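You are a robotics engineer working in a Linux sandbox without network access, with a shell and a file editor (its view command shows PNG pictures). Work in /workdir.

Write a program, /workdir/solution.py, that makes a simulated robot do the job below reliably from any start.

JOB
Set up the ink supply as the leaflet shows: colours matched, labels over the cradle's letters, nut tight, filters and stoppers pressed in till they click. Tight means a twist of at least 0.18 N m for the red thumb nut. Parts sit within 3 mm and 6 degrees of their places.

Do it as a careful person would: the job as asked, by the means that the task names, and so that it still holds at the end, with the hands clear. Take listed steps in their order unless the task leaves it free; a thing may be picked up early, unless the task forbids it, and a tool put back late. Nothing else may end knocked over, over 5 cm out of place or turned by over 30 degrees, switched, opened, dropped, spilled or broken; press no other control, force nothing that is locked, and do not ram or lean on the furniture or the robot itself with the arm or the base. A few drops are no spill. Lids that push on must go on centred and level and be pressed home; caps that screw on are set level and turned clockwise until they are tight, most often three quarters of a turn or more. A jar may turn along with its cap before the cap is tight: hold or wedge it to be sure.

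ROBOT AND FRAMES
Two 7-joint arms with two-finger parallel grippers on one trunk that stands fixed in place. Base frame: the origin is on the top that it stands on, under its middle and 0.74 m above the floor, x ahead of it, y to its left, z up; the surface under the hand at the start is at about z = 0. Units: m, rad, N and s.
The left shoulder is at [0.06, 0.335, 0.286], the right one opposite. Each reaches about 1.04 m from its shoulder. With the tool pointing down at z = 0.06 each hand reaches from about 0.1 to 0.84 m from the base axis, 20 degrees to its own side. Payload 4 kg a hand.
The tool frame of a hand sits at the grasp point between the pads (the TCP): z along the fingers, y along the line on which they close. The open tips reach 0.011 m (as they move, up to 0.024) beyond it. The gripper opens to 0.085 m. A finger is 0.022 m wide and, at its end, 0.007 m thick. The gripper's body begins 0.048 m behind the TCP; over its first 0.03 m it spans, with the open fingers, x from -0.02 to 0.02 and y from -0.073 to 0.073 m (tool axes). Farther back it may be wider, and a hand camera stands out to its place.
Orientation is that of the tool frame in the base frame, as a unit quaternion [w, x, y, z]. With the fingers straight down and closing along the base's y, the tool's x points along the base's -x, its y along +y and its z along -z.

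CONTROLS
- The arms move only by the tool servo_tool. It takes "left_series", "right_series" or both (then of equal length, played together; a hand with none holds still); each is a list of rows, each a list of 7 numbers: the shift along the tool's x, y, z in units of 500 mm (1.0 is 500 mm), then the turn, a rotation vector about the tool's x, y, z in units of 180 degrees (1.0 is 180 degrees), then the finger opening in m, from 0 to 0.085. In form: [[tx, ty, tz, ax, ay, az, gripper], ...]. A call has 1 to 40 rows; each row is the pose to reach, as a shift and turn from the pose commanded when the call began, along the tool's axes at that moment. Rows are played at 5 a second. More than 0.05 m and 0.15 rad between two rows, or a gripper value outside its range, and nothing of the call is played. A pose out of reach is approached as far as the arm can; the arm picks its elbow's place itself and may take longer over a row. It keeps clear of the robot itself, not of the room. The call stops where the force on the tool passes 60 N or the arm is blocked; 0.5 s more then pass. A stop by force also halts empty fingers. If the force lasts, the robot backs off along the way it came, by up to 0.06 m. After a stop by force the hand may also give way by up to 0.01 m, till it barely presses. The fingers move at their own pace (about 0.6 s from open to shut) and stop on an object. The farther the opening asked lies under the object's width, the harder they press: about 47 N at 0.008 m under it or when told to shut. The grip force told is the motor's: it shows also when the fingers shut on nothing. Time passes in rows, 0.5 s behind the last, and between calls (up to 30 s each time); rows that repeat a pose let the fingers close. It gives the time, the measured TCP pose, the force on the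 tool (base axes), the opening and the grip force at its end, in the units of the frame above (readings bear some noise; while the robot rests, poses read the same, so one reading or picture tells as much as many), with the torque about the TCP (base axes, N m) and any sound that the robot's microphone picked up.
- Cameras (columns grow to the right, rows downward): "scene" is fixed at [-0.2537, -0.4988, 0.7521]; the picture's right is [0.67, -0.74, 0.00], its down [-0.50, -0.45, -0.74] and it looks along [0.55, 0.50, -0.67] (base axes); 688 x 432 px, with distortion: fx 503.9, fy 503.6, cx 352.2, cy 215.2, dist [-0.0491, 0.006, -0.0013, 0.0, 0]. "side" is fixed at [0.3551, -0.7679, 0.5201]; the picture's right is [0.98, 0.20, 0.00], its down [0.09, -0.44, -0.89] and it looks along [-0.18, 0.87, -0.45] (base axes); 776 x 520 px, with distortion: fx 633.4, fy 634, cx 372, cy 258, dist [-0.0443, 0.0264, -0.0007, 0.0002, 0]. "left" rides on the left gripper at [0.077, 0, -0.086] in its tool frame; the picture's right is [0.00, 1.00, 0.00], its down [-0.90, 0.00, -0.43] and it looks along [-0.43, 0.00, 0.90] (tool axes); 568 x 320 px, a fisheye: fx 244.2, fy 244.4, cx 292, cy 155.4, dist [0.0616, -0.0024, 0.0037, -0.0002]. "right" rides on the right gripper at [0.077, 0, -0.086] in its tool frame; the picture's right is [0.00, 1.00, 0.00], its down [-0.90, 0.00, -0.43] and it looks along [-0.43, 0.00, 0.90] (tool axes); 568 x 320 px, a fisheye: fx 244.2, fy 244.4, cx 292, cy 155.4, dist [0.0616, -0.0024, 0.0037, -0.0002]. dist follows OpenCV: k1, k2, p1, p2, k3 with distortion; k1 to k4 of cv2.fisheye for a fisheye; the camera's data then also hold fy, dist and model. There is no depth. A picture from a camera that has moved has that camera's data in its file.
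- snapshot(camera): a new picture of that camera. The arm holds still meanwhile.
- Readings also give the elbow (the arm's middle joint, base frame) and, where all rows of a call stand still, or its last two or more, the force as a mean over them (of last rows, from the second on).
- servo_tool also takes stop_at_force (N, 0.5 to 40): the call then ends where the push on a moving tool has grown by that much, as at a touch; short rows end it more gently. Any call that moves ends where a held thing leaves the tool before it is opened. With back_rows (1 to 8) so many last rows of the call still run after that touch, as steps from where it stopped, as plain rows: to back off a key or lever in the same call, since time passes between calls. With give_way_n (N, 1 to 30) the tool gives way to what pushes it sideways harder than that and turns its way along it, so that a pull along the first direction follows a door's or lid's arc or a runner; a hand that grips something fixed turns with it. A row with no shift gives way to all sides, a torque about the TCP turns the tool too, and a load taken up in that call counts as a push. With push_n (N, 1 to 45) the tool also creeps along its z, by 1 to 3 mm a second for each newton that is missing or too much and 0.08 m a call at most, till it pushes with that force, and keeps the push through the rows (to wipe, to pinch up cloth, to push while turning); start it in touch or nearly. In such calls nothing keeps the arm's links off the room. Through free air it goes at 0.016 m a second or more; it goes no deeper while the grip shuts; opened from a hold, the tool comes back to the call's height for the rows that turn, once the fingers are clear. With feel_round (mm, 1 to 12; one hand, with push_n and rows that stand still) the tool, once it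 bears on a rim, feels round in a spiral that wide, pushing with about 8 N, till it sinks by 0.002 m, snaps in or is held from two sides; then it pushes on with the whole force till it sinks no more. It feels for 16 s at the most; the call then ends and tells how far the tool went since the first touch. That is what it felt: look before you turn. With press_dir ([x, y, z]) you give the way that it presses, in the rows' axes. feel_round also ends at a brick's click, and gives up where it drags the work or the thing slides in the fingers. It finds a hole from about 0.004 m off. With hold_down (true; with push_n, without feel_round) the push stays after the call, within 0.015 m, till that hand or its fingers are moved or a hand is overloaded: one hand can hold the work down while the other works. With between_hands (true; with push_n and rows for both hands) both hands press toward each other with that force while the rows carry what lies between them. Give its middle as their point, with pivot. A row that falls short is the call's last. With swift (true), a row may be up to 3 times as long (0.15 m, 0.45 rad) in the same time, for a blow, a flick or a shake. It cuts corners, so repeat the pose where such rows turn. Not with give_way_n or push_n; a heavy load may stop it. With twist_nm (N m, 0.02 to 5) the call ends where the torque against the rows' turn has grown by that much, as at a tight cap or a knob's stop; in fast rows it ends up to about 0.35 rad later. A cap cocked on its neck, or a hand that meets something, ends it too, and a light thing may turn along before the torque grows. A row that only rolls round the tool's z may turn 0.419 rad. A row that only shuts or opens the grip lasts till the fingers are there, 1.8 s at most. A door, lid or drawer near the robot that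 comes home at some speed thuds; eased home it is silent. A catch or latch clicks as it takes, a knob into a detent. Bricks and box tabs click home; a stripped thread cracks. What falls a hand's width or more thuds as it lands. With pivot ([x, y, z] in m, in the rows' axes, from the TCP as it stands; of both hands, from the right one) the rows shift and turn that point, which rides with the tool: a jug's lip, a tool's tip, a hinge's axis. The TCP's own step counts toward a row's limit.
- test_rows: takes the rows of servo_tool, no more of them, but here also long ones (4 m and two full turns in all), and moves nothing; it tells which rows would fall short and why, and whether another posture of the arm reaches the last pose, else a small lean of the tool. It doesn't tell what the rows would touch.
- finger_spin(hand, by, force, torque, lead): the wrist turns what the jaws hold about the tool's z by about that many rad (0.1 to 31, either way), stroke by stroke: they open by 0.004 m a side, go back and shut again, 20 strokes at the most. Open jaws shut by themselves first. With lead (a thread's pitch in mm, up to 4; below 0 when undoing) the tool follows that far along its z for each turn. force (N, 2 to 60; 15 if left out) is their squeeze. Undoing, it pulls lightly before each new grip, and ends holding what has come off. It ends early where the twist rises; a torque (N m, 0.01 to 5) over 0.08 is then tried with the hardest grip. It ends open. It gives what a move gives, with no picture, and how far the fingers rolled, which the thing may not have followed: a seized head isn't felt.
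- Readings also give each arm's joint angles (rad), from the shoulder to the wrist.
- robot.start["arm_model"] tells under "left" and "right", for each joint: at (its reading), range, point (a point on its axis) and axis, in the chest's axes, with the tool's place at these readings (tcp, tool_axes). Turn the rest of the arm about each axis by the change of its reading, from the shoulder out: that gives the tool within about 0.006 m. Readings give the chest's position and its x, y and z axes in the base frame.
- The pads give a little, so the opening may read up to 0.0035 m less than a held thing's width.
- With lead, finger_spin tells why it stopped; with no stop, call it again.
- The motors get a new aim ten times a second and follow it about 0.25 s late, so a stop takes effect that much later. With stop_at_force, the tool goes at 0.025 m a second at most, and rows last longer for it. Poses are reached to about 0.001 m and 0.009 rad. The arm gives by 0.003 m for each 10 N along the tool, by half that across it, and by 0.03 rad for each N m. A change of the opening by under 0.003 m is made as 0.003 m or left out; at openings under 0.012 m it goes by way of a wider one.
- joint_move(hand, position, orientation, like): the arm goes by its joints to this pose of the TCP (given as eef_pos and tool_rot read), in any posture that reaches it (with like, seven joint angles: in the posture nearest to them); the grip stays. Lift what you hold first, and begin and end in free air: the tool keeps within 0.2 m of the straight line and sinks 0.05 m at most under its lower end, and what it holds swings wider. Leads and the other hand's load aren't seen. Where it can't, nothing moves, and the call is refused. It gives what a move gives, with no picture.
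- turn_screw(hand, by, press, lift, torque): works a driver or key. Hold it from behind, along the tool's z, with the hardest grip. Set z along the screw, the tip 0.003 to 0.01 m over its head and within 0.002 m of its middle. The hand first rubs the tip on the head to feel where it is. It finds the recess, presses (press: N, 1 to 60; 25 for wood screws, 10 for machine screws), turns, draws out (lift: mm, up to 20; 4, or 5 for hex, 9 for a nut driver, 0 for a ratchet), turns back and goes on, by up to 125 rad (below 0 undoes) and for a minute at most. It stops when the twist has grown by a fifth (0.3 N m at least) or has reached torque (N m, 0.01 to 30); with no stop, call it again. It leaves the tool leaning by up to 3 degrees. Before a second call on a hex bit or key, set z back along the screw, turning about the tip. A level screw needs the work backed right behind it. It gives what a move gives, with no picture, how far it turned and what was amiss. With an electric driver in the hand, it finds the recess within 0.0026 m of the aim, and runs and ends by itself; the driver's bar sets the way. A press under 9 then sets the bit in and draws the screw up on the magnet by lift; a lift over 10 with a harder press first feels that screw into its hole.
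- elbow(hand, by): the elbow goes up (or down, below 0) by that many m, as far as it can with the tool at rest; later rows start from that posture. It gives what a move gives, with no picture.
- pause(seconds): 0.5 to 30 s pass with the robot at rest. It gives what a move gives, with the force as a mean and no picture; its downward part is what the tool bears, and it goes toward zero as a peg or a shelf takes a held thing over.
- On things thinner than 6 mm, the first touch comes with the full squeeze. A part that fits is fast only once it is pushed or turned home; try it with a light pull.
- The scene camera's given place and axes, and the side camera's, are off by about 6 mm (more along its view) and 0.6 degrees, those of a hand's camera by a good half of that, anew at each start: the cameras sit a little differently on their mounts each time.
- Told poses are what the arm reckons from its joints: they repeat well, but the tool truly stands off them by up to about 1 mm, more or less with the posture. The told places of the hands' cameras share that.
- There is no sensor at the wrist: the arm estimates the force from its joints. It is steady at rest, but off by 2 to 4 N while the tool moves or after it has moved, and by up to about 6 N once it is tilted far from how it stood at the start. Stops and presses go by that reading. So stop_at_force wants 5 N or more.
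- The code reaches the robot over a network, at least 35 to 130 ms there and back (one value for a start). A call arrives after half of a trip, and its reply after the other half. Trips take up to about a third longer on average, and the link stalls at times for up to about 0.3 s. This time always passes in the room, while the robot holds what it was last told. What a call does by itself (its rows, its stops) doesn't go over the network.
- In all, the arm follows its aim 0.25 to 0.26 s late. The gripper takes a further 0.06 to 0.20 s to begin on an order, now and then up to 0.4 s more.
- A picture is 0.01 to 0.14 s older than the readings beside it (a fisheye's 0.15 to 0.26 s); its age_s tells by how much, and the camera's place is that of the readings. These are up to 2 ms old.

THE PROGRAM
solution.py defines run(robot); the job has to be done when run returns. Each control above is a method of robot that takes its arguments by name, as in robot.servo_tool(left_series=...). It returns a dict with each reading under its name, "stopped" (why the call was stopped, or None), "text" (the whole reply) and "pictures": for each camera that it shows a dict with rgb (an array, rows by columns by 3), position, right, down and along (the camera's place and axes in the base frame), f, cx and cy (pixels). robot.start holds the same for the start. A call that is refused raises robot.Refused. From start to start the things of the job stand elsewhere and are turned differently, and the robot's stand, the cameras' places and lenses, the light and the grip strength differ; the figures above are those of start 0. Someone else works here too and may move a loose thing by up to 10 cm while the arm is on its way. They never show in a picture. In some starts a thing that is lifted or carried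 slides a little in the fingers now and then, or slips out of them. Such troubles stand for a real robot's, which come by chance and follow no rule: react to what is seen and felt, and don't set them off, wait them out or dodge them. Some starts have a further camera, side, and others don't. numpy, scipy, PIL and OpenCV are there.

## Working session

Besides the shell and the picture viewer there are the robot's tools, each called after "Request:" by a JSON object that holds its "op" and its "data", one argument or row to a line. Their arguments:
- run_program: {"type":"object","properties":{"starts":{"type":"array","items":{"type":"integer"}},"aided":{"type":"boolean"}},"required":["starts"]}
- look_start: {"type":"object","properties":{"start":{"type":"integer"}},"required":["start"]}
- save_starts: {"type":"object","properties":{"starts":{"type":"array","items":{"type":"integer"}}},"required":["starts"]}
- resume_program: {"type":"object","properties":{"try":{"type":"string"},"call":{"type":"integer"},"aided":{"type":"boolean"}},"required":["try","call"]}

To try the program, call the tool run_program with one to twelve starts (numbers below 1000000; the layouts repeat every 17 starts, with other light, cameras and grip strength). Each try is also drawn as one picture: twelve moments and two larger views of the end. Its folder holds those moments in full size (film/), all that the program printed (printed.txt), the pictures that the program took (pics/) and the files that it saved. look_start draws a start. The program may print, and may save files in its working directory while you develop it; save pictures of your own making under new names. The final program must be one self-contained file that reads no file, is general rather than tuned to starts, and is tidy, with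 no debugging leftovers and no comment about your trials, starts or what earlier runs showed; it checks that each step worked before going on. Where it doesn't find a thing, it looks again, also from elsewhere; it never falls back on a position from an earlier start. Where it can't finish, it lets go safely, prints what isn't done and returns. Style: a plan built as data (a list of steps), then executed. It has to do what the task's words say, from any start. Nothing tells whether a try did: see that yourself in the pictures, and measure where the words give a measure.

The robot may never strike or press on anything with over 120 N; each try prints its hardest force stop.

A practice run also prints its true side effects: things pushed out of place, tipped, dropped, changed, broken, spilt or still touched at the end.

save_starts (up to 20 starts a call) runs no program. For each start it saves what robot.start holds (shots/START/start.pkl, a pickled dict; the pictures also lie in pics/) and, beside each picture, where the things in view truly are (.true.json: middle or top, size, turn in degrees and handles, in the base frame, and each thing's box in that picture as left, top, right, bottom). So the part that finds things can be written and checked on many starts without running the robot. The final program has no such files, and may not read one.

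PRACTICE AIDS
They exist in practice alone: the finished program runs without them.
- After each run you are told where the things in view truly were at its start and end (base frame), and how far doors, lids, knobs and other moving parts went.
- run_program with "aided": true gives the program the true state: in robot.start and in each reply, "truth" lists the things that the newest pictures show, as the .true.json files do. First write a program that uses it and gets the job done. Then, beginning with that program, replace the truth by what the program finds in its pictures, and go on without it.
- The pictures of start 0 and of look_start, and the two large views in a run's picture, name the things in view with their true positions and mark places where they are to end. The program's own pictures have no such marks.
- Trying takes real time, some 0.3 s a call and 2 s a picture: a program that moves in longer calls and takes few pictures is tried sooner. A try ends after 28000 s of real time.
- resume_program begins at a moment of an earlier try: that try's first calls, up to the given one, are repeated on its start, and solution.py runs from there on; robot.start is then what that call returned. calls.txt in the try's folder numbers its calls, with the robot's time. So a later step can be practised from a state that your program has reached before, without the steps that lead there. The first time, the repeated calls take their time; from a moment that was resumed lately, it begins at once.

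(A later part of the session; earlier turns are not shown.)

Request:
{"op": "run_program", "data": {
  "starts": [109,115,209,213,215,220],
  "aided": true
}}

```text
start 109: the program ran to its end; ended at 2143 s after 889 calls; force stops 0; side effects: none; picture: runs/036_start109/film.png
truly, at the start (base frame, m): ink tank cradle middle [0.308, -0.337, 0.068], turned 43.0 degrees; cyan ink tank middle [0.401, -0.073, 0.057], turned 47.0 degrees; magenta ink tank middle [0.33, -0.099, 0.057], turned 157.0 degrees; yellow ink tank middle [0.496, -0.143, 0.057], turned 178.0 degrees; black ink tank middle [0.339, -0.174, 0.057], turned 156.0 degrees; clamp bar middle [0.475, -0.56, 0.023], turned -90.0 degrees; cyan stopper middle [0.229, -0.677, 0.007], turned -123.0 degrees; air filter middle [0.368, -0.624, 0.017], turned 11.0 degrees; magenta stopper middle [0.196, -0.674, 0.007], turned -83.0 degrees; air filter middle [0.491, -0.344, 0.017], turned 54.0 degrees; yellow stopper middle [0.212, -0.541, 0.007], turned -35.0 degrees; air filter middle [0.439, -0.298, 0.017], turned -63.0 degrees; black stopper middle [0.201, -0.617, 0.007], turned -143.0 degrees; air filter middle [0.406, -0.542, 0.017], turned -28.0 degrees; red thumb nut middle [0.387, -0.496, 0.017], turned 72.0 degrees; brown kit board middle [0.365, -0.35, 0.01], turned -90.0 degrees
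truly, at the end (base frame, m): ink tank cradle middle [0.309, -0.337, 0.068], turned 43.0 degrees; cyan ink tank middle [0.256, -0.385, 0.069], turned 43.0 degrees; magenta ink tank middle [0.284, -0.36, 0.069], turned 42.0 degrees; yellow ink tank middle [0.334, -0.313, 0.069], turned 42.0 degrees; black ink tank middle [0.362, -0.287, 0.069], turned 43.0 degrees; clamp bar middle [0.309, -0.335, 0.111], turned -137.0 degrees; cyan stopper middle [0.266, -0.396, 0.119], turned 178.0 degrees; air filter middle [0.274, -0.348, 0.122], turned 124.0 degrees; magenta stopper middle [0.295, -0.371, 0.12], turned -64.0 degrees; air filter middle [0.323, -0.302, 0.122], turned 125.0 degrees; yellow stopper middle [0.344, -0.325, 0.12], turned -52.0 degrees; air filter middle [0.351, -0.276, 0.122], turned 114.0 degrees; black stopper middle [0.372, -0.299, 0.12], turned -29.0 degrees; air filter middle [0.245, -0.373, 0.121], turned 126.0 degrees; red thumb nut middle [0.309, -0.337, 0.124], turned -20.0 degrees; yellow t-shirt middle [0.322, -0.981, 0.038], its own corners (two of the hem, then the upper outer ends) [[0.225, -1.013, 0.007], [0.317, -1.016, 0.005], [0.39, -1.053, 0.008], [0.288, -0.885, 0.005]], the middle of its top edge [0.416, -0.941, 0.015], 23% lying open
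stand the tanks in their slots, labels over the letters: the cyan tank caught on its way in
stand the tanks in their slots, labels over the letters: the cyan tank caught on its way in
press each stopper into the wide port of its colour: the fingers did not close rightly on the cyan stopper
All parts of the ink supply are fitted.

start 115: the program ran to its end; ended at 2127 s after 863 calls; force stops 0; side effects: none; picture: runs/036_start115/film.png
truly, at the start (base frame, m): ink tank cradle middle [0.241, -0.151, 0.068], turned -13.0 degrees; cyan ink tank middle [0.429, 0.154, 0.057], turned 3.0 degrees; magenta ink tank middle [0.279, 0.173, 0.057], turned 75.0 degrees; yellow ink tank middle [0.395, 0.062, 0.057], turned 2.0 degrees; black ink tank middle [0.3, 0.087, 0.057], turned 33.0 degrees; clamp bar middle [0.425, -0.31, 0.023], turned -90.0 degrees; cyan stopper middle [0.146, -0.306, 0.007], turned -95.0 degrees; air filter middle [0.405, -0.063, 0.017], turned 103.0 degrees; magenta stopper middle [0.193, -0.332, 0.016], turned -59.0 degrees; air filter middle [0.338, -0.056, 0.017], turned 52.0 degrees; yellow stopper middle [0.191, -0.374, 0.016], turned -58.0 degrees; air filter middle [0.322, -0.347, 0.017], turned 147.0 degrees; black stopper middle [0.228, -0.434, 0.007], turned 44.0 degrees; air filter middle [0.357, -0.249, 0.017], turned -161.0 degrees; red thumb nut middle [0.403, -0.17, 0.017], turned 54.0 degrees; ink supply leaflet middle [0.592, -0.161, 0.133], turned -92.0 degrees
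truly, at the end (base frame, m): ink tank cradle middle [0.241, -0.152, 0.068], turned -12.0 degrees; cyan ink tank middle [0.17, -0.137, 0.069], turned -13.0 degrees; magenta ink tank middle [0.208, -0.145, 0.069], turned -12.0 degrees; yellow ink tank middle [0.275, -0.16, 0.069], turned -12.0 degrees; black ink tank middle [0.311, -0.167, 0.069], turned -12.0 degrees; clamp bar middle [0.241, -0.152, 0.111], turned 168.0 degrees; cyan stopper middle [0.167, -0.152, 0.119], turned 102.0 degrees; air filter middle [0.211, -0.13, 0.122], turned 69.0 degrees; magenta stopper middle [0.204, -0.16, 0.12], turned -168.0 degrees; air filter middle [0.278, -0.145, 0.122], turned 68.0 degrees; yellow stopper middle [0.271, -0.175, 0.12], turned -65.0 degrees; air filter middle [0.314, -0.152, 0.122], turned 69.0 degrees; black stopper middle [0.308, -0.183, 0.12], turned 131.0 degrees; air filter middle [0.174, -0.122, 0.121], turned 57.0 degrees; red thumb nut middle [0.241, -0.152, 0.124], turned 23.0 degrees; yellow t-shirt middle [0.271, -0.731, 0.038], its own corners (two of the hem, then the upper outer ends) [[0.175, -0.763, 0.007], [0.267, -0.766, 0.005], [0.34, -0.803, 0.008], [0.237, -0.636, 0.005]], the middle of its top edge [0.366, -0.691, 0.015], 23% lying open
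stand the tanks in their slots, labels over the letters: the left hand fell short of its aim (stopped in row 4 (left hand): the held thing left the tool; the commanded pose is now the measured one)
press each stopper into the wide port of its colour: the right hand fell short of its aim (stopped (right hand): the held thing left the tool; the commanded pose is now the measured one)
press each stopper into the wide port of its colour: the left hand fell short of its aim (stopped (left hand): the held thing left the tool; the commanded pose is now the measured one)
All parts of the ink supply are fitted.

start 209: the program ran to its end; ended at 1709 s after 728 calls; force stops 0; side effects: none; picture: runs/036_start209/film.png
truly, at the start (base frame, m): ink tank cradle middle [0.245, 0.099, 0.068], turned -1.0 degrees; cyan ink tank middle [0.323, 0.283, 0.057], turned 85.0 degrees; magenta ink tank middle [0.24, 0.341, 0.057], turned -120.0 degrees; yellow ink tank middle [0.38, 0.219, 0.057], turned -81.0 degrees; black ink tank middle [0.232, 0.273, 0.057], turned -71.0 degrees; clamp bar middle [0.375, -0.16, 0.023], turned -90.0 degrees; cyan stopper middle [0.091, -0.139, 0.007], turned -89.0 degrees; air filter middle [0.39, 0.17, 0.017], turned -42.0 degrees; magenta stopper middle [0.101, -0.183, 0.007], turned 30.0 degrees; air filter middle [0.213, 0.006, 0.017], turned 98.0 degrees; yellow stopper middle [0.175, -0.1, 0.022], turned 90.0 degrees; air filter middle [0.397, -0.006, 0.017], turned -145.0 degrees; black stopper middle [0.139, -0.284, 0.007], turned -164.0 degrees; air filter middle [0.287, -0.197, 0.017], turned 167.0 degrees; red thumb nut middle [0.386, 0.056, 0.017], turned 99.0 degrees; ink supply leaflet middle [0.534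, 0.114, 0.133], turned -90.0 degrees
truly, at the end (base frame, m): ink tank cradle middle [0.245, 0.099, 0.068], turned -1.0 degrees; cyan ink tank middle [0.173, 0.099, 0.069], turned -1.0 degrees; magenta ink tank middle [0.212, 0.099, 0.069], turned -2.0 degrees; yellow ink tank middle [0.279, 0.097, 0.069], turned -1.0 degrees; black ink tank middle [0.318, 0.097, 0.069], turned -1.0 degrees; clamp bar middle [0.245, 0.098, 0.111], turned -1.0 degrees; cyan stopper middle [0.173, 0.084, 0.12], turned -115.0 degrees; air filter middle [0.28, 0.113, 0.121], turned 67.0 degrees; magenta stopper middle [0.211, 0.083, 0.12], turned -109.0 degrees; air filter middle [0.318, 0.112, 0.121], turned 50.0 degrees; yellow stopper middle [0.279, 0.082, 0.119], turned 180.0 degrees; air filter middle [0.212, 0.114, 0.122], turned 100.0 degrees; black stopper middle [0.318, 0.081, 0.119], turned -64.0 degrees; air filter middle [0.173, 0.115, 0.122], turned 55.0 degrees; red thumb nut middle [0.245, 0.099, 0.124], turned 120.0 degrees; yellow t-shirt middle [0.221, -0.581, 0.038], its own corners (two of the hem, then the upper outer ends) [[0.125, -0.613, 0.007], [0.217, -0.616, 0.005], [0.29, -0.653, 0.008], [0.187, -0.485, 0.005]], the middle of its top edge [0.316, -0.541, 0.015], 23% lying open
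All parts of the ink supply are fitted.

start 213: the program ran to its end; ended at 1703 s after 692 calls; force stops 0; side effects: none; picture: runs/036_start213/film.png
truly, at the start (base frame, m): ink tank cradle middle [0.387, -0.167, 0.068], turned 16.0 degrees; cyan ink tank middle [0.456, 0.127, 0.057], turned -5.0 degrees; magenta ink tank middle [0.34, 0.125, 0.057], turned -115.0 degrees; yellow ink tank middle [0.449, 0.031, 0.057], turned 9.0 degrees; black ink tank middle [0.334, 0.053, 0.057], turned -128.0 degrees; clamp bar middle [0.475, -0.36, 0.023], turned -90.0 degrees; cyan stopper middle [0.241, -0.338, 0.016], turned -177.0 degrees; air filter middle [0.368, -0.404, 0.017], turned -171.0 degrees; magenta stopper middle [0.207, -0.421, 0.007], turned -120.0 degrees; air filter middle [0.335, -0.342, 0.024], turned 90.0 degrees; yellow stopper middle [0.279, -0.485, 0.007], turned 18.0 degrees; air filter middle [0.361, -0.294, 0.018], turned 13.0 degrees; black stopper middle [0.184, -0.399, 0.007], turned -95.0 degrees; air filter middle [0.431, -0.378, 0.017], turned 127.0 degrees; red thumb nut middle [0.426, -0.295, 0.017], turned 24.0 degrees; ink supply leaflet middle [0.625, -0.103, 0.133], turned -89.0 degrees
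truly, at the end (base frame, m): ink tank cradle middle [0.388, -0.167, 0.068], turned 16.0 degrees; cyan ink tank middle [0.319, -0.187, 0.069], turned 16.0 degrees; magenta ink tank middle [0.355, -0.177, 0.069], turned 16.0 degrees; yellow ink tank middle [0.421, -0.158, 0.069], turned 16.0 degrees; black ink tank middle [0.458, -0.147, 0.069], turned 16.0 degrees; clamp bar middle [0.387, -0.167, 0.111], turned 17.0 degrees; cyan stopper middle [0.323, -0.202, 0.12], turned -35.0 degrees; air filter middle [0.351, -0.162, 0.122], turned 94.0 degrees; magenta stopper middle [0.359, -0.192, 0.12], turned 43.0 degrees; air filter middle [0.453, -0.132, 0.121], turned 41.0 degrees; yellow stopper middle [0.426, -0.173, 0.119], turned -59.0 degrees; air filter middle [0.315, -0.172, 0.122], turned 86.0 degrees; black stopper middle [0.462, -0.162, 0.119], turned -90.0 degrees; air filter middle [0.417, -0.143, 0.121], turned 115.0 degrees; red thumb nut middle [0.388, -0.167, 0.124], turned 10.0 degrees; yellow t-shirt middle [0.321, -0.781, 0.038], its own corners (two of the hem, then the upper outer ends) [[0.225, -0.813, 0.007], [0.317, -0.816, 0.005], [0.39, -0.853, 0.008], [0.287, -0.686, 0.005]], the middle of its top edge [0.416, -0.741, 0.015], 23% lying open
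All parts of the ink supply are fitted.

start 215: the program ran to its end; ended at 1972 s after 827 calls; force stops 0; side effects: none; picture: runs/036_start215/film.png
truly, at the start (base frame, m): ink tank cradle middle [0.3, -0.039, 0.068], turned 118.0 degrees; cyan ink tank middle [0.486, 0.248, 0.057], turned -92.0 degrees; magenta ink tank middle [0.3, 0.245, 0.057], turned 25.0 degrees; yellow ink tank middle [0.489, 0.115, 0.057], turned 157.0 degrees; black ink tank middle [0.305, 0.125, 0.057], turned -90.0 degrees; clamp bar middle [0.475, -0.26, 0.023], turned -90.0 degrees; cyan stopper middle [0.257, -0.356, 0.016], turned 158.0 degrees; air filter middle [0.372, -0.201, 0.017], turned -5.0 degrees; magenta stopper middle [0.216, -0.396, 0.007], turned -177.0 degrees; air filter middle [0.37, -0.278, 0.017], turned -134.0 degrees; yellow stopper middle [0.207, -0.353, 0.007], turned -133.0 degrees; air filter middle [0.411, -0.194, 0.017], turned -171.0 degrees; black stopper middle [0.279, -0.415, 0.007], turned 107.0 degrees; air filter middle [0.425, -0.307, 0.017], turned -139.0 degrees; red thumb nut middle [0.481, -0.115, 0.017], turned -139.0 degrees; ink supply leaflet middle [0.641, 0.045, 0.133], turned -88.0 degrees
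truly, at the end (base frame, m): ink tank cradle middle [0.3, -0.039, 0.068], turned 118.0 degrees; cyan ink tank middle [0.334, -0.103, 0.069], turned 118.0 degrees; magenta ink tank middle [0.317, -0.069, 0.069], turned 119.0 degrees; yellow ink tank middle [0.284, -0.01, 0.069], turned 118.0 degrees; black ink tank middle [0.266, 0.023, 0.069], turned 118.0 degrees; clamp bar middle [0.301, -0.038, 0.111], turned -61.0 degrees; cyan stopper middle [0.348, -0.096, 0.119], turned 57.0 degrees; air filter middle [0.252, 0.016, 0.122], turned 165.0 degrees; magenta stopper middle [0.33, -0.061, 0.12], turned 20.0 degrees; air filter middle [0.27, -0.017, 0.122], turned -139.0 degrees; yellow stopper middle [0.298, -0.003, 0.12], turned 92.0 degrees; air filter middle [0.321, -0.111, 0.121], turned 127.0 degrees; black stopper middle [0.28, 0.031, 0.12], turned 29.0 degrees; air filter middle [0.303, -0.077, 0.122], turned -144.0 degrees; red thumb nut middle [0.3, -0.039, 0.124], turned -127.0 degrees; yellow t-shirt middle [0.321, -0.681, 0.038], its own corners (two of the hem, then the upper outer ends) [[0.225, -0.713, 0.007], [0.317, -0.716, 0.005], [0.39, -0.753, 0.008], [0.287, -0.585, 0.005]], the middle of its top edge [0.416, -0.641, 0.015], 23% lying open
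press the air filters into the narrow ports: the filter of the cyan tank did not click
All parts of the ink supply are fitted.

start 220: the program ran to its end; ended at 917 s after 331 calls; force stops 0; side effects: none; picture: runs/036_start220/film.png
truly, at the start (base frame, m): ink tank cradle middle [0.295, -0.384, 0.068], turned 9.0 degrees; cyan ink tank middle [0.479, -0.042, 0.057], turned 100.0 degrees; magenta ink tank middle [0.346, -0.081, 0.057], turned -18.0 degrees; yellow ink tank middle [0.417, -0.148, 0.057], turned -156.0 degrees; black ink tank middle [0.353, -0.149, 0.057], turned 143.0 degrees; clamp bar middle [0.475, -0.56, 0.023], turned -90.0 degrees; cyan stopper middle [0.216, -0.531, 0.01], turned -117.0 degrees; air filter middle [0.471, -0.415, 0.017], turned -75.0 degrees; magenta stopper middle [0.198, -0.62, 0.007], turned 127.0 degrees; air filter middle [0.487, -0.353, 0.017], turned 31.0 degrees; yellow stopper middle [0.212, -0.555, 0.007], turned -56.0 degrees; air filter middle [0.443, -0.537, 0.017], turned -161.0 degrees; black stopper middle [0.25, -0.732, 0.007], turned -110.0 degrees; air filter middle [0.408, -0.633, 0.017], turned -135.0 degrees; red thumb nut middle [0.395, -0.556, 0.017], turned -33.0 degrees; dishtowel middle [0.362, 0.177, 0.025], its own corners [[0.366, 0.306, 0.005], [0.293, 0.168, 0.007], [0.422, 0.061, 0.005], [0.426, 0.19, 0.021]], 22% lying open
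truly, at the end (base frame, m): ink tank cradle middle [0.295, -0.384, 0.068], turned 9.0 degrees; cyan ink tank middle [0.224, -0.395, 0.069], turned 8.0 degrees; magenta ink tank middle [0.261, -0.389, 0.069], turned 8.0 degrees; yellow ink tank middle [0.329, -0.378, 0.069], turned 9.0 degrees; black ink tank middle [0.366, -0.372, 0.069], turned 9.0 degrees; clamp bar middle [0.423, -0.41, 0.016], turned -100.0 degrees; cyan stopper middle [0.216, -0.531, 0.01], turned -117.0 degrees; air filter middle [0.47, -0.415, 0.017], turned -157.0 degrees; magenta stopper middle [0.198, -0.62, 0.007], turned 127.0 degrees; air filter middle [0.486, -0.352, 0.017], turned 113.0 degrees; yellow stopper middle [0.212, -0.555, 0.007], turned -56.0 degrees; air filter middle [0.393, -0.512, 0.017], turned -29.0 degrees; black stopper middle [0.25, -0.732, 0.007], turned -110.0 degrees; air filter middle [0.407, -0.632, 0.017], turned 143.0 degrees; red thumb nut middle [0.392, -0.557, 0.017], turned -27.0 degrees; yellow t-shirt middle [0.321, -0.981, 0.038], its own corners (two of the hem, then the upper outer ends) [[0.225, -1.013, 0.007], [0.317, -1.016, 0.005], [0.39, -1.053, 0.008], [0.287, -0.886, 0.005]], the middle of its top edge [0.416, -0.941, 0.015], 23% lying open
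lay the clamp bar over the post: no way of moving the clamp bar is clear
lay the clamp bar over the post: no way of moving the clamp bar is clear
lay the clamp bar over the post: no way of moving the clamp bar is clear
lay the clamp bar over the post: no way of moving the clamp bar is clear
lay the clamp bar over the post: no way of moving the clamp bar is clear
lay the clamp bar over the post: no way of moving the clamp bar is clear
lay the clamp bar over the post: no way of moving the clamp bar is clear
lay the clamp bar over the post: no way of moving the clamp bar is clear
lay the clamp bar over the post: the fingers met something on their way to the clamp bar
lay the clamp bar over the post: the fingers met something on their way to the clamp bar
lay the clamp bar over the post: the fingers met something on their way to the clamp bar
lay the clamp bar over the post: the fingers met something on their way to the clamp bar
lay the clamp bar over the post: the fingers met something on their way to the clamp bar
Not done: lay the clamp bar over the post.
Not done: tighten the thumb nut.
Not done: press the air filters into the narrow ports.
Not done: press each stopper into the wide port of its colour.
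Not in place: clamp bar, thumb nut, filter of the black tank, filter of the cyan tank, filter of the yellow tank, filter of the magenta tank, black stopper, cyan stopper, yellow stopper, magenta stopper.
```

```bash
cd /workdir; grep -E "TROUBLE|FITTED|located|plan |nudge|search|confirm|ROUTE|DUMPED" runs/036_start220/log.txt | cut -c1-260 | tail -75
```

```text
[65 206] located black tank [ 353.11 -148.68   51.34] z[ 0. -0.  1.] yaw 143.2 ERR [0.1 0.3 0.3] tilt 0/0
[65 206] plan 0s black tank left cost 1.5 final 1 lean 30 w 30.0+12 goal [ 366.63 -372.82   63.  ] z[0. 0. 1.] yaw 8.5
[70 218] confirm black tank 0.41 n 154 moved [-1.6  -0.85 -0.25] [-0.54  0.49  3.07] ERR [-1.4 -0.5  0.1] tilt 0/1
[88 258] FITTED black tank
[88 258] DUMPED p0 call 88
[94 266] located cyan tank [478.69 -42.15  52.16] z[ 0. -0.  1.] yaw 99.8 ERR [-0.3 -0.2  1.2] tilt 0/0
[94 266] plan 0s cyan tank left cost 1.6 final 1 lean 30 w 30.0+12 goal [ 223.22 -393.9    63.  ] z[0. 0. 1.] yaw 8.6
[99 278] confirm cyan tank 0.84 n 260 moved [ 0.02  0.09 -0.07] [-0.31 -0.39  0.14] ERR [-0.3 -0.   1.1] tilt 0/0
[114 311] FITTED cyan tank
[114 311] DUMPED p1 call 114
[120 319] located yellow tank [ 416.97 -148.05   52.01] z[ 0. -0.  1.] yaw -156.6 ERR [-0.  -0.1  1. ] tilt 0/0
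[120 319] plan 1s yellow tank right cost 3.2 final 1 lean 0 w 48.0+12 goal [ 329.31 -378.53   63.  ] z[0. 0. 1.] yaw 8.6
[128 339] confirm yellow tank 0.76 n 211 moved [-0.77  0.63 -0.45] [ 0.1  -0.18  0.19] ERR [-0.8  0.6  0.6] tilt 0/0
[146 379] FITTED yellow tank
[146 379] DUMPED p2 call 146
[152 386] located magenta tank [344.79 -80.51  51.91] z[0. 0. 1.] yaw -18.2 ERR [-1.2  0.5  0.9] tilt 0/0
[152 386] plan 1s magenta tank right cost 1.9 final 1 lean 15 w 48.0+12 goal [ 259.47 -388.66   63.  ] z[0. 0. 1.] yaw 8.6
[157 395] confirm magenta tank 0.71 n 209 moved [-0.29 -0.11 -0.39] [ 0.25 -0.17 -0.73] ERR [-1.5  0.4  0.5] tilt 0/0
[173 428] FITTED magenta tank
[173 428] DUMPED p3 call 173
[183 453] confirm black tank 0.55 n 578 moved [-0.01  0.62  0.49] [-0.14  0.23 -0.02] ERR [-0.8 -0.2  0.5] tilt 0/0
[183 453] confirm cyan tank 0.66 n 582 moved [0.19 0.43 0.45] [ 0.06  0.12 -0.57] ERR [-1.6  0.8  0.5] tilt 0/0
[183 453] confirm yellow tank 0.69 n 614 moved [0.35 0.9  0.42] [0.19 0.02 0.08] ERR [-1.2  0.3  0.4] tilt 0/0
[183 453] confirm magenta tank 0.66 n 614 moved [-0.33  0.71  0.39] [ 0.19  0.19 -0.33] ERR [-1.4  0.8  0.4] tilt 0/0
[187 458] located clamp bar [ 474.56 -559.59   22.07] z[ 0.98 -0.   -0.18] yaw 90.0 ERR [-0.4  0.4 -0.9] tilt 0/100
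[187 458] TROUBLE no way of moving the clamp bar is clear
[189 478] DUMPED r189 call 189
[193 482] located clamp bar [ 474.51 -559.72   21.88] z[ 0.98  0.   -0.19] yaw 90.0 ERR [-0.5  0.3 -1.1] tilt 0/101
[193 482] nudge 0s clamp bar right [ 474.51 -455.7    40.95] z[ 0.  0. -1.] yaw -90.0 [ -0. -50.   0.]
[196 511] TROUBLE no way of moving the clamp bar is clear
[198 516] DUMPED r198 call 198
[202 521] located clamp bar [ 473.41 -608.32   22.31] z[ 0.94  0.05 -0.33] yaw 89.8 ERR [-1.6 -0.3  0.3] tilt 9/109
[202 521] nudge 0s clamp bar right [ 494.79 -616.32   35.15] z[ 0.  0. -1.] yaw -90.0 [-50.   0.   0.]
[205 547] TROUBLE no way of moving the clamp bar is clear
[207 552] DUMPED r207 call 207
[219 569] located clamp bar [ 430.17 -607.6    16.7 ] z[ 1.   -0.08  0.  ] yaw 85.2 ERR [-0.8  0.4  0.7] tilt 90/90
[219 569] nudge 0s clamp bar right [ 430.17 -711.7    36.76] z[ 0.  0. -1.] yaw -45.0 [ 0. 50.  0.]
[222 595] TROUBLE no way of moving the clamp bar is clear
[224 600] DUMPED r224 call 224
[228 605] located clamp bar [ 432.99 -560.04   16.62] z[ 1.  -0.1  0. ] yaw 84.5 ERR [-1.  -0.   0.6] tilt 90/90
[228 605] nudge 0s clamp bar right [ 432.99 -664.11   36.63] z[ 0.  0. -1.] yaw -45.0 [ 0. 50.  0.]
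[231 629] TROUBLE no way of moving the clamp bar is clear
[233 634] DUMPED r233 call 233
[237 639] located clamp bar [ 436.32 -511.53   16.74] z[ 0.99 -0.1   0.  ] yaw 84.1 ERR [-1.7  0.5  0.7] tilt 90/90
[237 639] nudge 0s clamp bar right [ 436.32 -615.58   36.77] z[ 0.  0. -1.] yaw -45.0 [ 0. 50.  0.]
[240 662] TROUBLE no way of moving the clamp bar is clear
[242 668] DUMPED r242 call 242
[246 672] located clamp bar [ 439.82 -462.88   16.47] z[ 0.99 -0.11 -0.  ] yaw 83.9 ERR [-1.2  0.1  0.5] tilt 90/90
[246 672] nudge 0s clamp bar right [ 480.7  -479.81   36.53] z[ 0.  0. -1.] yaw -135.0 [-46.19  19.13   0.  ]
[252 705] TROUBLE no way of moving the clamp bar is clear
[254 710] DUMPED r254 call 254
[262 719] located clamp bar [ 418.4  -457.81   16.44] z[ 0.99 -0.13  0.  ] yaw 82.7 ERR [-1.6  0.2  0.4] tilt 90/90
[262 719] nudge 0s clamp bar right [ 418.4  -561.72   45.01] z[ 0.  0. -1.] yaw -90.0 [ 0. 50.  0.]
[265 741] TROUBLE no way of moving the clamp bar is clear
[267 746] DUMPED r267 call 267
[271 752] located clamp bar [ 421.66 -410.32   16.46] z[ 0.98 -0.17  0.  ] yaw 79.9 ERR [-1.3 -0.3  0.5] tilt 90/90
[271 752] nudge 0s clamp bar right [ 382.26 -505.45   36.48] z[ 0.  0. -1.] yaw -45.0 [19.13 46.19  0.  ]
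[276 776] TROUBLE the fingers met something on their way to the clamp bar
[278 781] DUMPED r278 call 278
[284 790] located clamp bar [ 421.69 -410.22   16.07] z[ 0.98 -0.17 -0.  ] yaw 80.0 ERR [-1.3 -0.2  0.1] tilt 90/90
[284 790] nudge 0s clamp bar right [ 382.29 -505.34   36.15] z[ 0.  0. -1.] yaw -45.0 [19.13 46.19  0.  ]
[289 810] TROUBLE the fingers met something on their way to the clamp bar
[291 814] DUMPED r291 call 291
[297 822] located clamp bar [ 421.75 -410.16   16.33] z[ 0.98 -0.17 -0.  ] yaw 80.0 ERR [-1.2 -0.2  0.3] tilt 90/90
[297 822] nudge 0s clamp bar right [ 382.35 -505.28   36.39] z[ 0.  0. -1.] yaw -45.0 [19.13 46.19  0.  ]
[302 844] TROUBLE the fingers met something on their way to the clamp bar
[304 848] DUMPED r304 call 304
[310 857] located clamp bar [ 421.81 -410.23   16.16] z[ 0.98 -0.17 -0.  ] yaw 80.0 ERR [-1.2 -0.2  0.2] tilt 90/90
[310 857] nudge 0s clamp bar right [ 382.41 -505.34   36.24] z[ 0.  0. -1.] yaw -45.0 [19.13 46.19  0.  ]
[315 877] TROUBLE the fingers met something on their way to the clamp bar
[317 882] DUMPED r317 call 317
[323 889] located clamp bar [ 421.66 -410.28   16.2 ] z[ 0.98 -0.17 -0.  ] yaw 80.0 ERR [-1.3 -0.3  0.2] tilt 90/90
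[323 889] nudge 0s clamp bar right [ 382.26 -505.39   36.25] z[ 0.  0. -1.] yaw -45.0 [19.13 46.19  0.  ]
[328 909] TROUBLE the fingers met something on their way to the clamp bar
[330 914] DUMPED r330 call 330
```

```bash
cd /workdir; ls; ls src dev | head -150; wc -l src/*.py; ls runs | tail -30
```

```text
dev
pics
runs
shots
solution.py
src
start0
tmp
truth_all.txt
dev:
base0.py
build.py
cam.py
ctx.sh
dbg.py
ds.py
exp1.py
exp10.py
exp11.py
exp12.py
exp13.py
exp2.py
exp3.py
exp4.py
exp5.py
exp6.py
exp7.py
exp8.py
exp9.py
expbase.py
fake.py
full.py
lg.sh
lg2.sh
lint.py
load.py
m1.py
m2.py
m3.py
m4.py
m5.py
m6.py
m7.py
measure.py
mon.sh
mont.py
res.py
rv.py
sub.py
t1.py
t10.py
t11.py
t12.py
t13.py
t14.py
t15.py
t16.py
t17.py
t18.py
t19.py
t2.py
t20.py
t21.py
t22.py
t23.py
t24.py
t25.py
t26.py
t27.py
t28.py
t29.py
t3.py
t30.py
t31.py
t32.py
t4.py
t40.py
t41.py
t42.py
t43.py
t44.py
t45.py
t46.py
t47.py
t48.py
t49.py
t5.py
t50.py
t51.py
t52.py
t53.py
t6.py
t60.py
t61.py
t62.py
t63.py
t64.py
t65.py
t66.py
t67.py
t68.py
t7.py
t70.py
t71.py
t72.py
t73.py
t74.py
t75.py
t76.py
t77.py
t78.py
t79.py
t8.py
t80.py
t81.py
t82.py
t9.py
trace.py

src:
a_head.py
b_shapes.py
c_vision.py
d_arm.py
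e_bench.py
f_pilot.py
g_grips.py
h_finder.py
i_fitter.py
   264 src/a_head.py
   106 src/b_shapes.py
   358 src/c_vision.py
   194 src/d_arm.py
   193 src/e_bench.py
   239 src/f_pilot.py
   320 src/g_grips.py
   348 src/h_finder.py
   319 src/i_fitter.py
  2341 total
031_start100
031_start85
031_start86
031_start87
031_start88
031_start91
031_start92
031_start93
031_start94
032_start85
032_start86
032_start87
032_start88
032_start92
032_start93
033_start88
034_start102
034_start103
034_start106
034_start109
034_start112
034_start115
035_start86
036_start109
036_start115
036_start209
036_start213
036_start215
036_start220
fake
```

```bash
cd /workdir; cat src/a_head.py src/b_shapes.py
```

```text
"""Set up the ink supply: tanks, clamp bar, thumb nut, air filters, stoppers."""
import itertools
from collections import Counter
from collections.abc import Callable
from contextlib import contextmanager, suppress
from dataclasses import dataclass, replace
from functools import cached_property, lru_cache

import cv2
import numpy as np
from scipy.linalg import block_diag
from scipy.spatial import ConvexHull
from scipy.spatial.transform import Rotation

MM = 0.001
DEG = np.pi / 180
X, Y, Z = np.eye(3)
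HANDS = ("left", "right")


class Trouble(Exception):
    """A move or a look did not go as meant; the step may be tried again."""


MISHAPS = (Trouble, ValueError, LookupError, cv2.error)     # pictures that show too little can upset the sums, too


# ---------------------------------------------------------------- geometry

def unit(v):
    v = np.asarray(v, float)
    return v / np.maximum(np.linalg.norm(v, axis=-1, keepdims=True), 1e-12)


def turn(rotvec):
    return Rotation.from_rotvec(rotvec).as_matrix()


def rotvec(R):
    return Rotation.from_matrix(R).as_rotvec()


def angle(a, b):
    return float(np.arccos(np.clip(unit(a) @ unit(b), -1, 1)))


def swing(a, b):
    """The shortest turn that takes direction a to direction b."""
    axis = np.cross(a, b)
    if np.linalg.norm(axis) < 1e-9:
        axis = np.cross(a, X if abs(a[0]) < 0.9 else Y)
    return turn(unit(axis) * angle(a, b))


class Pose:
    """A rigid frame: axes R, origin p.  `a @ b` chains frames, `a(points)` maps points."""

    def __init__(self, R=None, p=(0, 0, 0)):
        self.R = np.eye(3) if R is None else np.array(R, float)
        self.p = np.array(p, float)

    def __matmul__(self, other):
        return Pose(self.R @ other.R, self(other.p))

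    def __call__(self, points):
        return np.asarray(points) @ self.R.T + self.p

    def inv(self):
        return Pose(self.R.T, -self.R.T @ self.p)

    def shifted(self, by):
        return Pose(self.R, self.p + by)

    def turned(self, by):
        """Turned about its own origin by a rotation vector of the parent frame."""
        return Pose(turn(by) @ self.R, self.p)

    def gap(self, other):
        return np.linalg.norm(other.p - self.p), np.linalg.norm(rotvec(self.R.T @ other.R))

    @property
    def yaw(self):
        return np.arctan2(self.R[1, 0], self.R[0, 0])


def upright(p, yaw=0.0):
    return Pose(turn(Z * yaw), p)


def spins(count):
    return [upright((0, 0, 0), 2 * np.pi * k / count) for k in range(count)]


class Solids:
    """Boxes and cylinders (round about their own z), for sight lines and clearances."""

    def __init__(self, R=(), c=(), half=(), round_=()):
        self.R = np.reshape(R, (-1, 3, 3))
        self.c = np.reshape(c, (-1, 3))
        self.half = np.reshape(half, (-1, 3))
        self.round = np.array(round_, bool)

    def __add__(self, other):
        return Solids(np.r_[self.R, other.R], np.r_[self.c, other.c],
                      np.r_[self.half, other.half], np.r_[self.round, other.round])

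    def placed(self, pose):
        return Solids(pose.R @ self.R, pose(self.c), self.half, self.round)

    def grown(self, by):
        return Solids(self.R, self.c, self.half + by, self.round)

    def __getitem__(self, keep):
        return Solids(self.R[keep], self.c[keep], self.half[keep], self.round[keep])

    @property
    def tops(self):
        return self.c[:, 2] + (np.abs(self.R[:, 2]) * self.half).sum(1)

    def near(self, point, radius):
        beyond = np.maximum(np.abs(self._local(point)[..., 0]) - self.half.T, 0)
        return self[np.linalg.norm(beyond, axis=0) < radius]

    def under(self, point, radius):
        """Those that stand upright below the point, or within the radius of there."""
        beyond = np.maximum(np.abs(self._local(point)[:2, :, 0]) - self.half.T[:2], 0)
        return self[(np.linalg.norm(beyond, axis=0) < radius) & (self.R[:, 2, 2] ** 2 > 0.98) & (self.tops < point[2])]

    def _local(self, points):
        """The points in each solid's own frame, indexed by axis, solid and point."""
        axes = self.R.transpose(2, 0, 1)
        return axes @ np.reshape(points, (-1, 3)).T - (axes * self.c).sum(2, keepdims=True)

    def distance(self, points):
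        """Signed distance of each point from the nearest solid."""
        q = np.abs(self._local(points))
        q[0, self.round] = np.sqrt(q[0, self.round] ** 2 + q[1, self.round] ** 2)
        q[1, self.round] = 0
        q -= self.half.T[..., None]
        inside = np.minimum(q.max(0), 0)
        return (np.sqrt((np.maximum(q, 0, out=q) ** 2).sum(0)) + inside).min(0, initial=1)

    def hide(self, eye, points):
        """Which points lie behind a solid, seen from the eye."""
        o, half = self._local(eye), self.half.T[..., None]
        d = self._local(points) - o + 1e-12
        a, b = (-half - o) / d, (half - o) / d
        enter, leave = np.minimum(a, b).max(0), np.maximum(a, b).min(0)
        dd, od = (d[:2] ** 2).sum(0), (o[:2] * d[:2]).sum(0)
        disc = od ** 2 - dd * ((o[:2] ** 2).sum(0) - half[0] ** 2)
        root, ring = np.sqrt(np.maximum(disc, 0)), self.round[:, None]
        enter = np.where(ring, np.maximum(enter, (-od - root) / dd), enter)
        leave = np.where(ring, np.minimum(leave, (-od + root) / dd), leave)
        return ((enter < leave) & (enter < 1) & (leave > 0)).any(0)

    def skins(self, step, faces=True):
        """For each solid, points spread over its faces, or else only along its edges."""
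        out = []
        for R, c, half, ring in zip(self.R, self.c, self.half, self.round):
            counts = np.maximum(np.ceil(2 * half / step).astype(int) + 1, [5 * ring, 5 * ring, 0])
            g = np.stack(np.meshgrid(*[np.linspace(-1, 1, n) for n in counts]), -1).reshape(-1, 3)
            g = g[(np.abs(g) > 0.999).sum(1) >= (1 if faces else 2)]
            if ring:
                g[:, :2] = unit(g[:, :2]) * np.abs(g[:, :2]).max(1, keepdims=True)
            out.append((g * half) @ R.T + c)
        return out

    def skin(self, step, faces=True):
        return np.concatenate(self.skins(step, faces))


def box(xs, ys, zs):
    """A box between the given limits, in millimetres."""
    lim = np.array([xs, ys, zs], float) * MM
    return Solids(np.eye(3), lim.mean(1), np.ptp(lim, axis=1) / 2, [False])


def cylinder(x, y, radius, zs):
    solid = box((x - radius, x + radius), (y - radius, y + radius), zs)
    return Solids(solid.R, solid.c, solid.half, [True])


def beam(a, b, width, depth, round_=False):
    """A bar from a to b, `width` across along x as far as it can be; in millimetres."""
    a, b = np.array(a, float), np.array(b, float)
    half = np.array([width, depth, np.linalg.norm(b - a)]) / 2
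    return Solids(swing(Z, b - a), (a + b) / 2 * MM, half * MM, [round_])


class Shape:
    """A part's solids and the edges that a camera sees on it (built in millimetres)."""

    def __init__(self, step):
        self.step = step
        self.solids = Solids()
        self.points, self.tangents, self.bulges = np.zeros((3, 0, 3))
        self.flanks, self.rounding = [], 0.0

    @cached_property
    def core(self):
        """The solids, shrunk so that all edges lie outside them."""
        return self.solids.grown(-(0.05 + 0.3 * self.rounding) * MM)

    def _add(self, points, tangents, bulge=0.0):
        """A rounded edge is given by the middle of its rounding, and the `bulge` from there to its crest."""
        self.points = np.r_[self.points, points * MM]
        self.tangents = np.r_[self.tangents, np.broadcast_to(unit(tangents), points.shape)]
        self.bulges = np.r_[self.bulges, np.broadcast_to(bulge * MM, points.shape)]

    def line(self, a, b, bulge=0.0):
        a, b = np.array(a, float), np.array(b, float)
        n = int(np.clip(np.linalg.norm(b - a) / self.step, 1, 40))
        self._add(a + (np.arange(n)[:, None] + 0.75) / (n + 0.5) * (b - a), b - a, bulge)

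    def loop(self, corners):
        for a, b in zip(corners, corners[1:] + corners[:1]):
            self.line(a, b)

    def rectangle(self, xs, ys, z):
        self.loop([(xs[i], ys[j], z) for i, j in ((0, 0), (1, 0), (1, 1), (0, 1))])

    def ring(self, x, y, radius, z):
        n = max(16, int(2 * np.pi * radius / self.step))
        t = np.arange(n) * 2 * np.pi / n
        self._add(np.c_[x + radius * np.cos(t), y + radius * np.sin(t), 0 * t + z],
                  np.c_[-np.sin(t), np.cos(t), 0 * t])

    def block(self, xs, ys, zs, foot=True, rounding=0.0):
        self.solids, self.rounding = self.solids + box(xs, ys, zs), max(self.rounding, rounding)
        middle, half = np.mean([xs, ys, zs], 1), np.ptp([xs, ys, zs], axis=1) / 2 - rounding
        for way in np.array(list(itertools.product((-1, 0, 1), repeat=3))):
            if np.abs(way).sum() == 2 and (foot or way[2] >= 0):
                self.line(middle + half * (way - (way == 0)), middle + half * (way + (way == 0)), rounding * unit(way))

    def lathe(self, profile, x=0.0, y=0.0, rims=None):
        """A turned piece from (radius, z) pairs; `rims` picks those that show as rings."""
        for (r0, z0), (r1, z1) in zip(profile, profile[1:]):
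            self.solids += cylinder(x, y, min(r0, r1), (z0, z1))
            n = max(1, int((z1 - z0) / self.step))
            for t in (np.arange(n) + 0.75) / (n + 0.5):
                self.flanks.append([x, y, z0 + t * (z1 - z0), r0 + t * (r1 - r0), (r1 - r0) / (z1 - z0)])
        for k in range(len(profile)) if rims is None else rims:
            self.ring(x, y, *profile[k])

    def edges(self, eye):
        """Points and tangents of all edges, with the outlines of turned pieces from this eye."""
        across = unit(np.cross(eye - self.points, self.tangents))
        radius = np.linalg.norm(self.bulges, axis=1, keepdims=True)
        share = (across * self.bulges).sum(1, keepdims=True)
        crests = np.where(np.abs(share) > 0.7 * radius, np.sign(share) * radius * across, self.bulges)
        points, tangents = [self.points + crests], [self.tangents]
        if self.flanks:
            f = np.array(self.flanks)
            centre, radius, slope = f[:, :3] * MM, f[:, 3] * MM, f[:, 4]
            d = eye - centre
            cosine = (radius + slope * d[:, 2]) / np.maximum(np.hypot(d[:, 0], d[:, 1]), 1e-9)
            ok = np.abs(cosine) < 0.9
            for side in (-1, 1):
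                t = np.arctan2(d[ok, 1], d[ok, 0]) + side * np.arccos(cosine[ok])
                out = np.c_[np.cos(t), np.sin(t), 0 * t]
                points.append(centre[ok] + radius[ok, None] * out)
                tangents.append(unit(Z + slope[ok, None] * out))
        return np.concatenate(points), np.concatenate(tangents)


# ---------------------------------------------------------------- the kit and the hand (mm)

SLOT_X = {"cyan": -72.3, "magenta": -34.15, "yellow": 34.15, "black": 72.3}
SLOT_FLOOR, CRADLE_TOP, POST_TOP = 12, 44.5, 117
TANK_HEIGHT, PORT_HEIGHT, PORT_Y = 84, 12, 15.7
RACK_TOP, HOLE_Y = 19, (-276, -234, -192, -150)
BOARD_TOP, PITCH = 9 * MM, 1 * MM


def board_shape():
    """The kit board with its rack and the rests for the bar; x runs away from the robot."""
    s = Shape(8)
    s.block((-140, 140), (-310, 310), (0, 9), foot=False)
    s.block((-108, -12), (-296, -130), (9, RACK_TOP), foot=False)
    for y in HOLE_Y:
        s.ring(-30, y, 2.9, RACK_TOP)
        s.ring(-90, y, 4.3, RACK_TOP)
    for y in (-246, -174):
        s.solids += box((94, 126), (y - 4, y + 4), (9, 18))
    return s


def cradle_shape():
    """Origin under the middle; the letters face -y."""
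    s = Shape(3)
    s.block((-105, 105), (-45, 45), (0, 10), foot=False)
    s.block((-98.5, 98.5), (-31.15, 31.15), (10, CRADLE_TOP), foot=False)
    for x in SLOT_X.values():
        s.rectangle((x - 15.7, x + 15.7), (-24.7, 24.7), CRADLE_TOP)
    s.lathe([(6, CRADLE_TOP), (6, 93)], rims=[1])
    s.lathe([(2.9, 93), (2.9, POST_TOP)], rims=[])
    return s


def tank_shape():
    """Origin in the middle of the body; the label and the wide port are at -y."""
    s, top = Shape(2.5), TANK_HEIGHT / 2
    s.block((-15, 15), (-24, 24), (-top, top), rounding=1.1)
    for y, outer, bore in ((-PORT_Y, 6.7, 4.75), (PORT_Y, 5.3, 3.3)):
        s.lathe([(outer, top), (outer, top + PORT_HEIGHT)], y=y, rims=[1])
        s.ring(0, y, bore, top + PORT_HEIGHT)
    s.loop([(x, -24, z) for x, z in ((-12.3, -4.5), (12.3, -4.5), (12.3, 37.5), (-12.3, 37.5))])
    return s


def bar_shape():
    s = Shape(1.2)
    s.block((-90, 90), (-7, 7), (-5, 5))
    for z in (-5, 5):
        s.ring(0, 0, 3.5, z)
    return s


def nut_shape():
    """The narrow boss at -z bears on the bar."""
    s = Shape(1.5)
    s.lathe([(8, -8), (8, -3.7)], rims=[0])
    s.lathe([(13.4, -3.7), (13.4, 7.2)])
    s.solids += cylinder(0, 0, 12.6, (0, 8))
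    for z in (-8, 8):
        s.ring(0, 0, 2.8, z)
    return s


def filter_shape():
    """Origin in the body; the longer, chamfered spigot at -z goes into the tank."""
    s = Shape(1)
    s.lathe([(8, -5), (8, 5)])
    s.lathe([(2.75, 5), (2.75, 11.15)], rims=[1])
    s.lathe([(1.5, -12), (2.75, -10.7), (2.75, -5)], rims=[0])
    return s


def stopper_shape():
    """Origin in the head; the plug is at -z."""
    s = Shape(1)
    s.lathe([(7.1, -6), (7.1, 5.3), (6.4, 6)], rims=[0, 2])
    s.lathe([(2.8, -13), (4, -11.2), (4, -6)], rims=[0])
    return s


def tip_reach(opening):
    """How far the finger tips stand out beyond the TCP (m)."""
    return np.sqrt(0.0564 ** 2 - (opening / 2 - 0.006) ** 2) - 0.032


def finger_solids(opening):
    """The pads with their backing, and the links that carry them, in the tool frame."""
    y, tip = opening / MM / 2, tip_reach(opening) / MM
    knuckle = (0, 66, -66 - 0.62 * y)
    pad = box((-11, 11), (y, y + 7), (tip - 38, tip)) + box((-8, 8), (y + 7, y + 13), (tip - 44, tip - 7))
    links = (box((-14, 14), (y + 2, y + 31), (tip - 58, tip - 42))
             + beam((0, y + 25, tip - 50), knuckle, 28, 14) + beam((0, 30, -88), knuckle, 18, 14)
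             + beam((0, y + 7, tip - 44), (0, 13, -82), 39, 12))
    mirror = upright((0, 0, 0), np.pi)
    return pad + pad.placed(mirror), links + links.placed(mirror)


PALM = box((-16, 16), (-38, 38), (-106, -49))
WRIST = (cylinder(0, 0, 39, (-200, -104)) + cylinder(0, 0, 47, (-350, -200))
         + box((-57, -30), (-14, 14), (-123, -84)) + box((30, 82), (-48, 48), (-168, -138))
         + beam((80, 0, -88), (93, 0, -116), 28, 28) + beam((35, 0, -125), (78, 0, -107), 10, 10))
CAMERA_MOUNT = Pose(Rotation.from_matrix([[0, -0.9031, -0.4294], [1, 0, 0], [0, -0.4294, 0.9031]]).as_matrix(),
                    (0.0768, 0, -0.0858))
```

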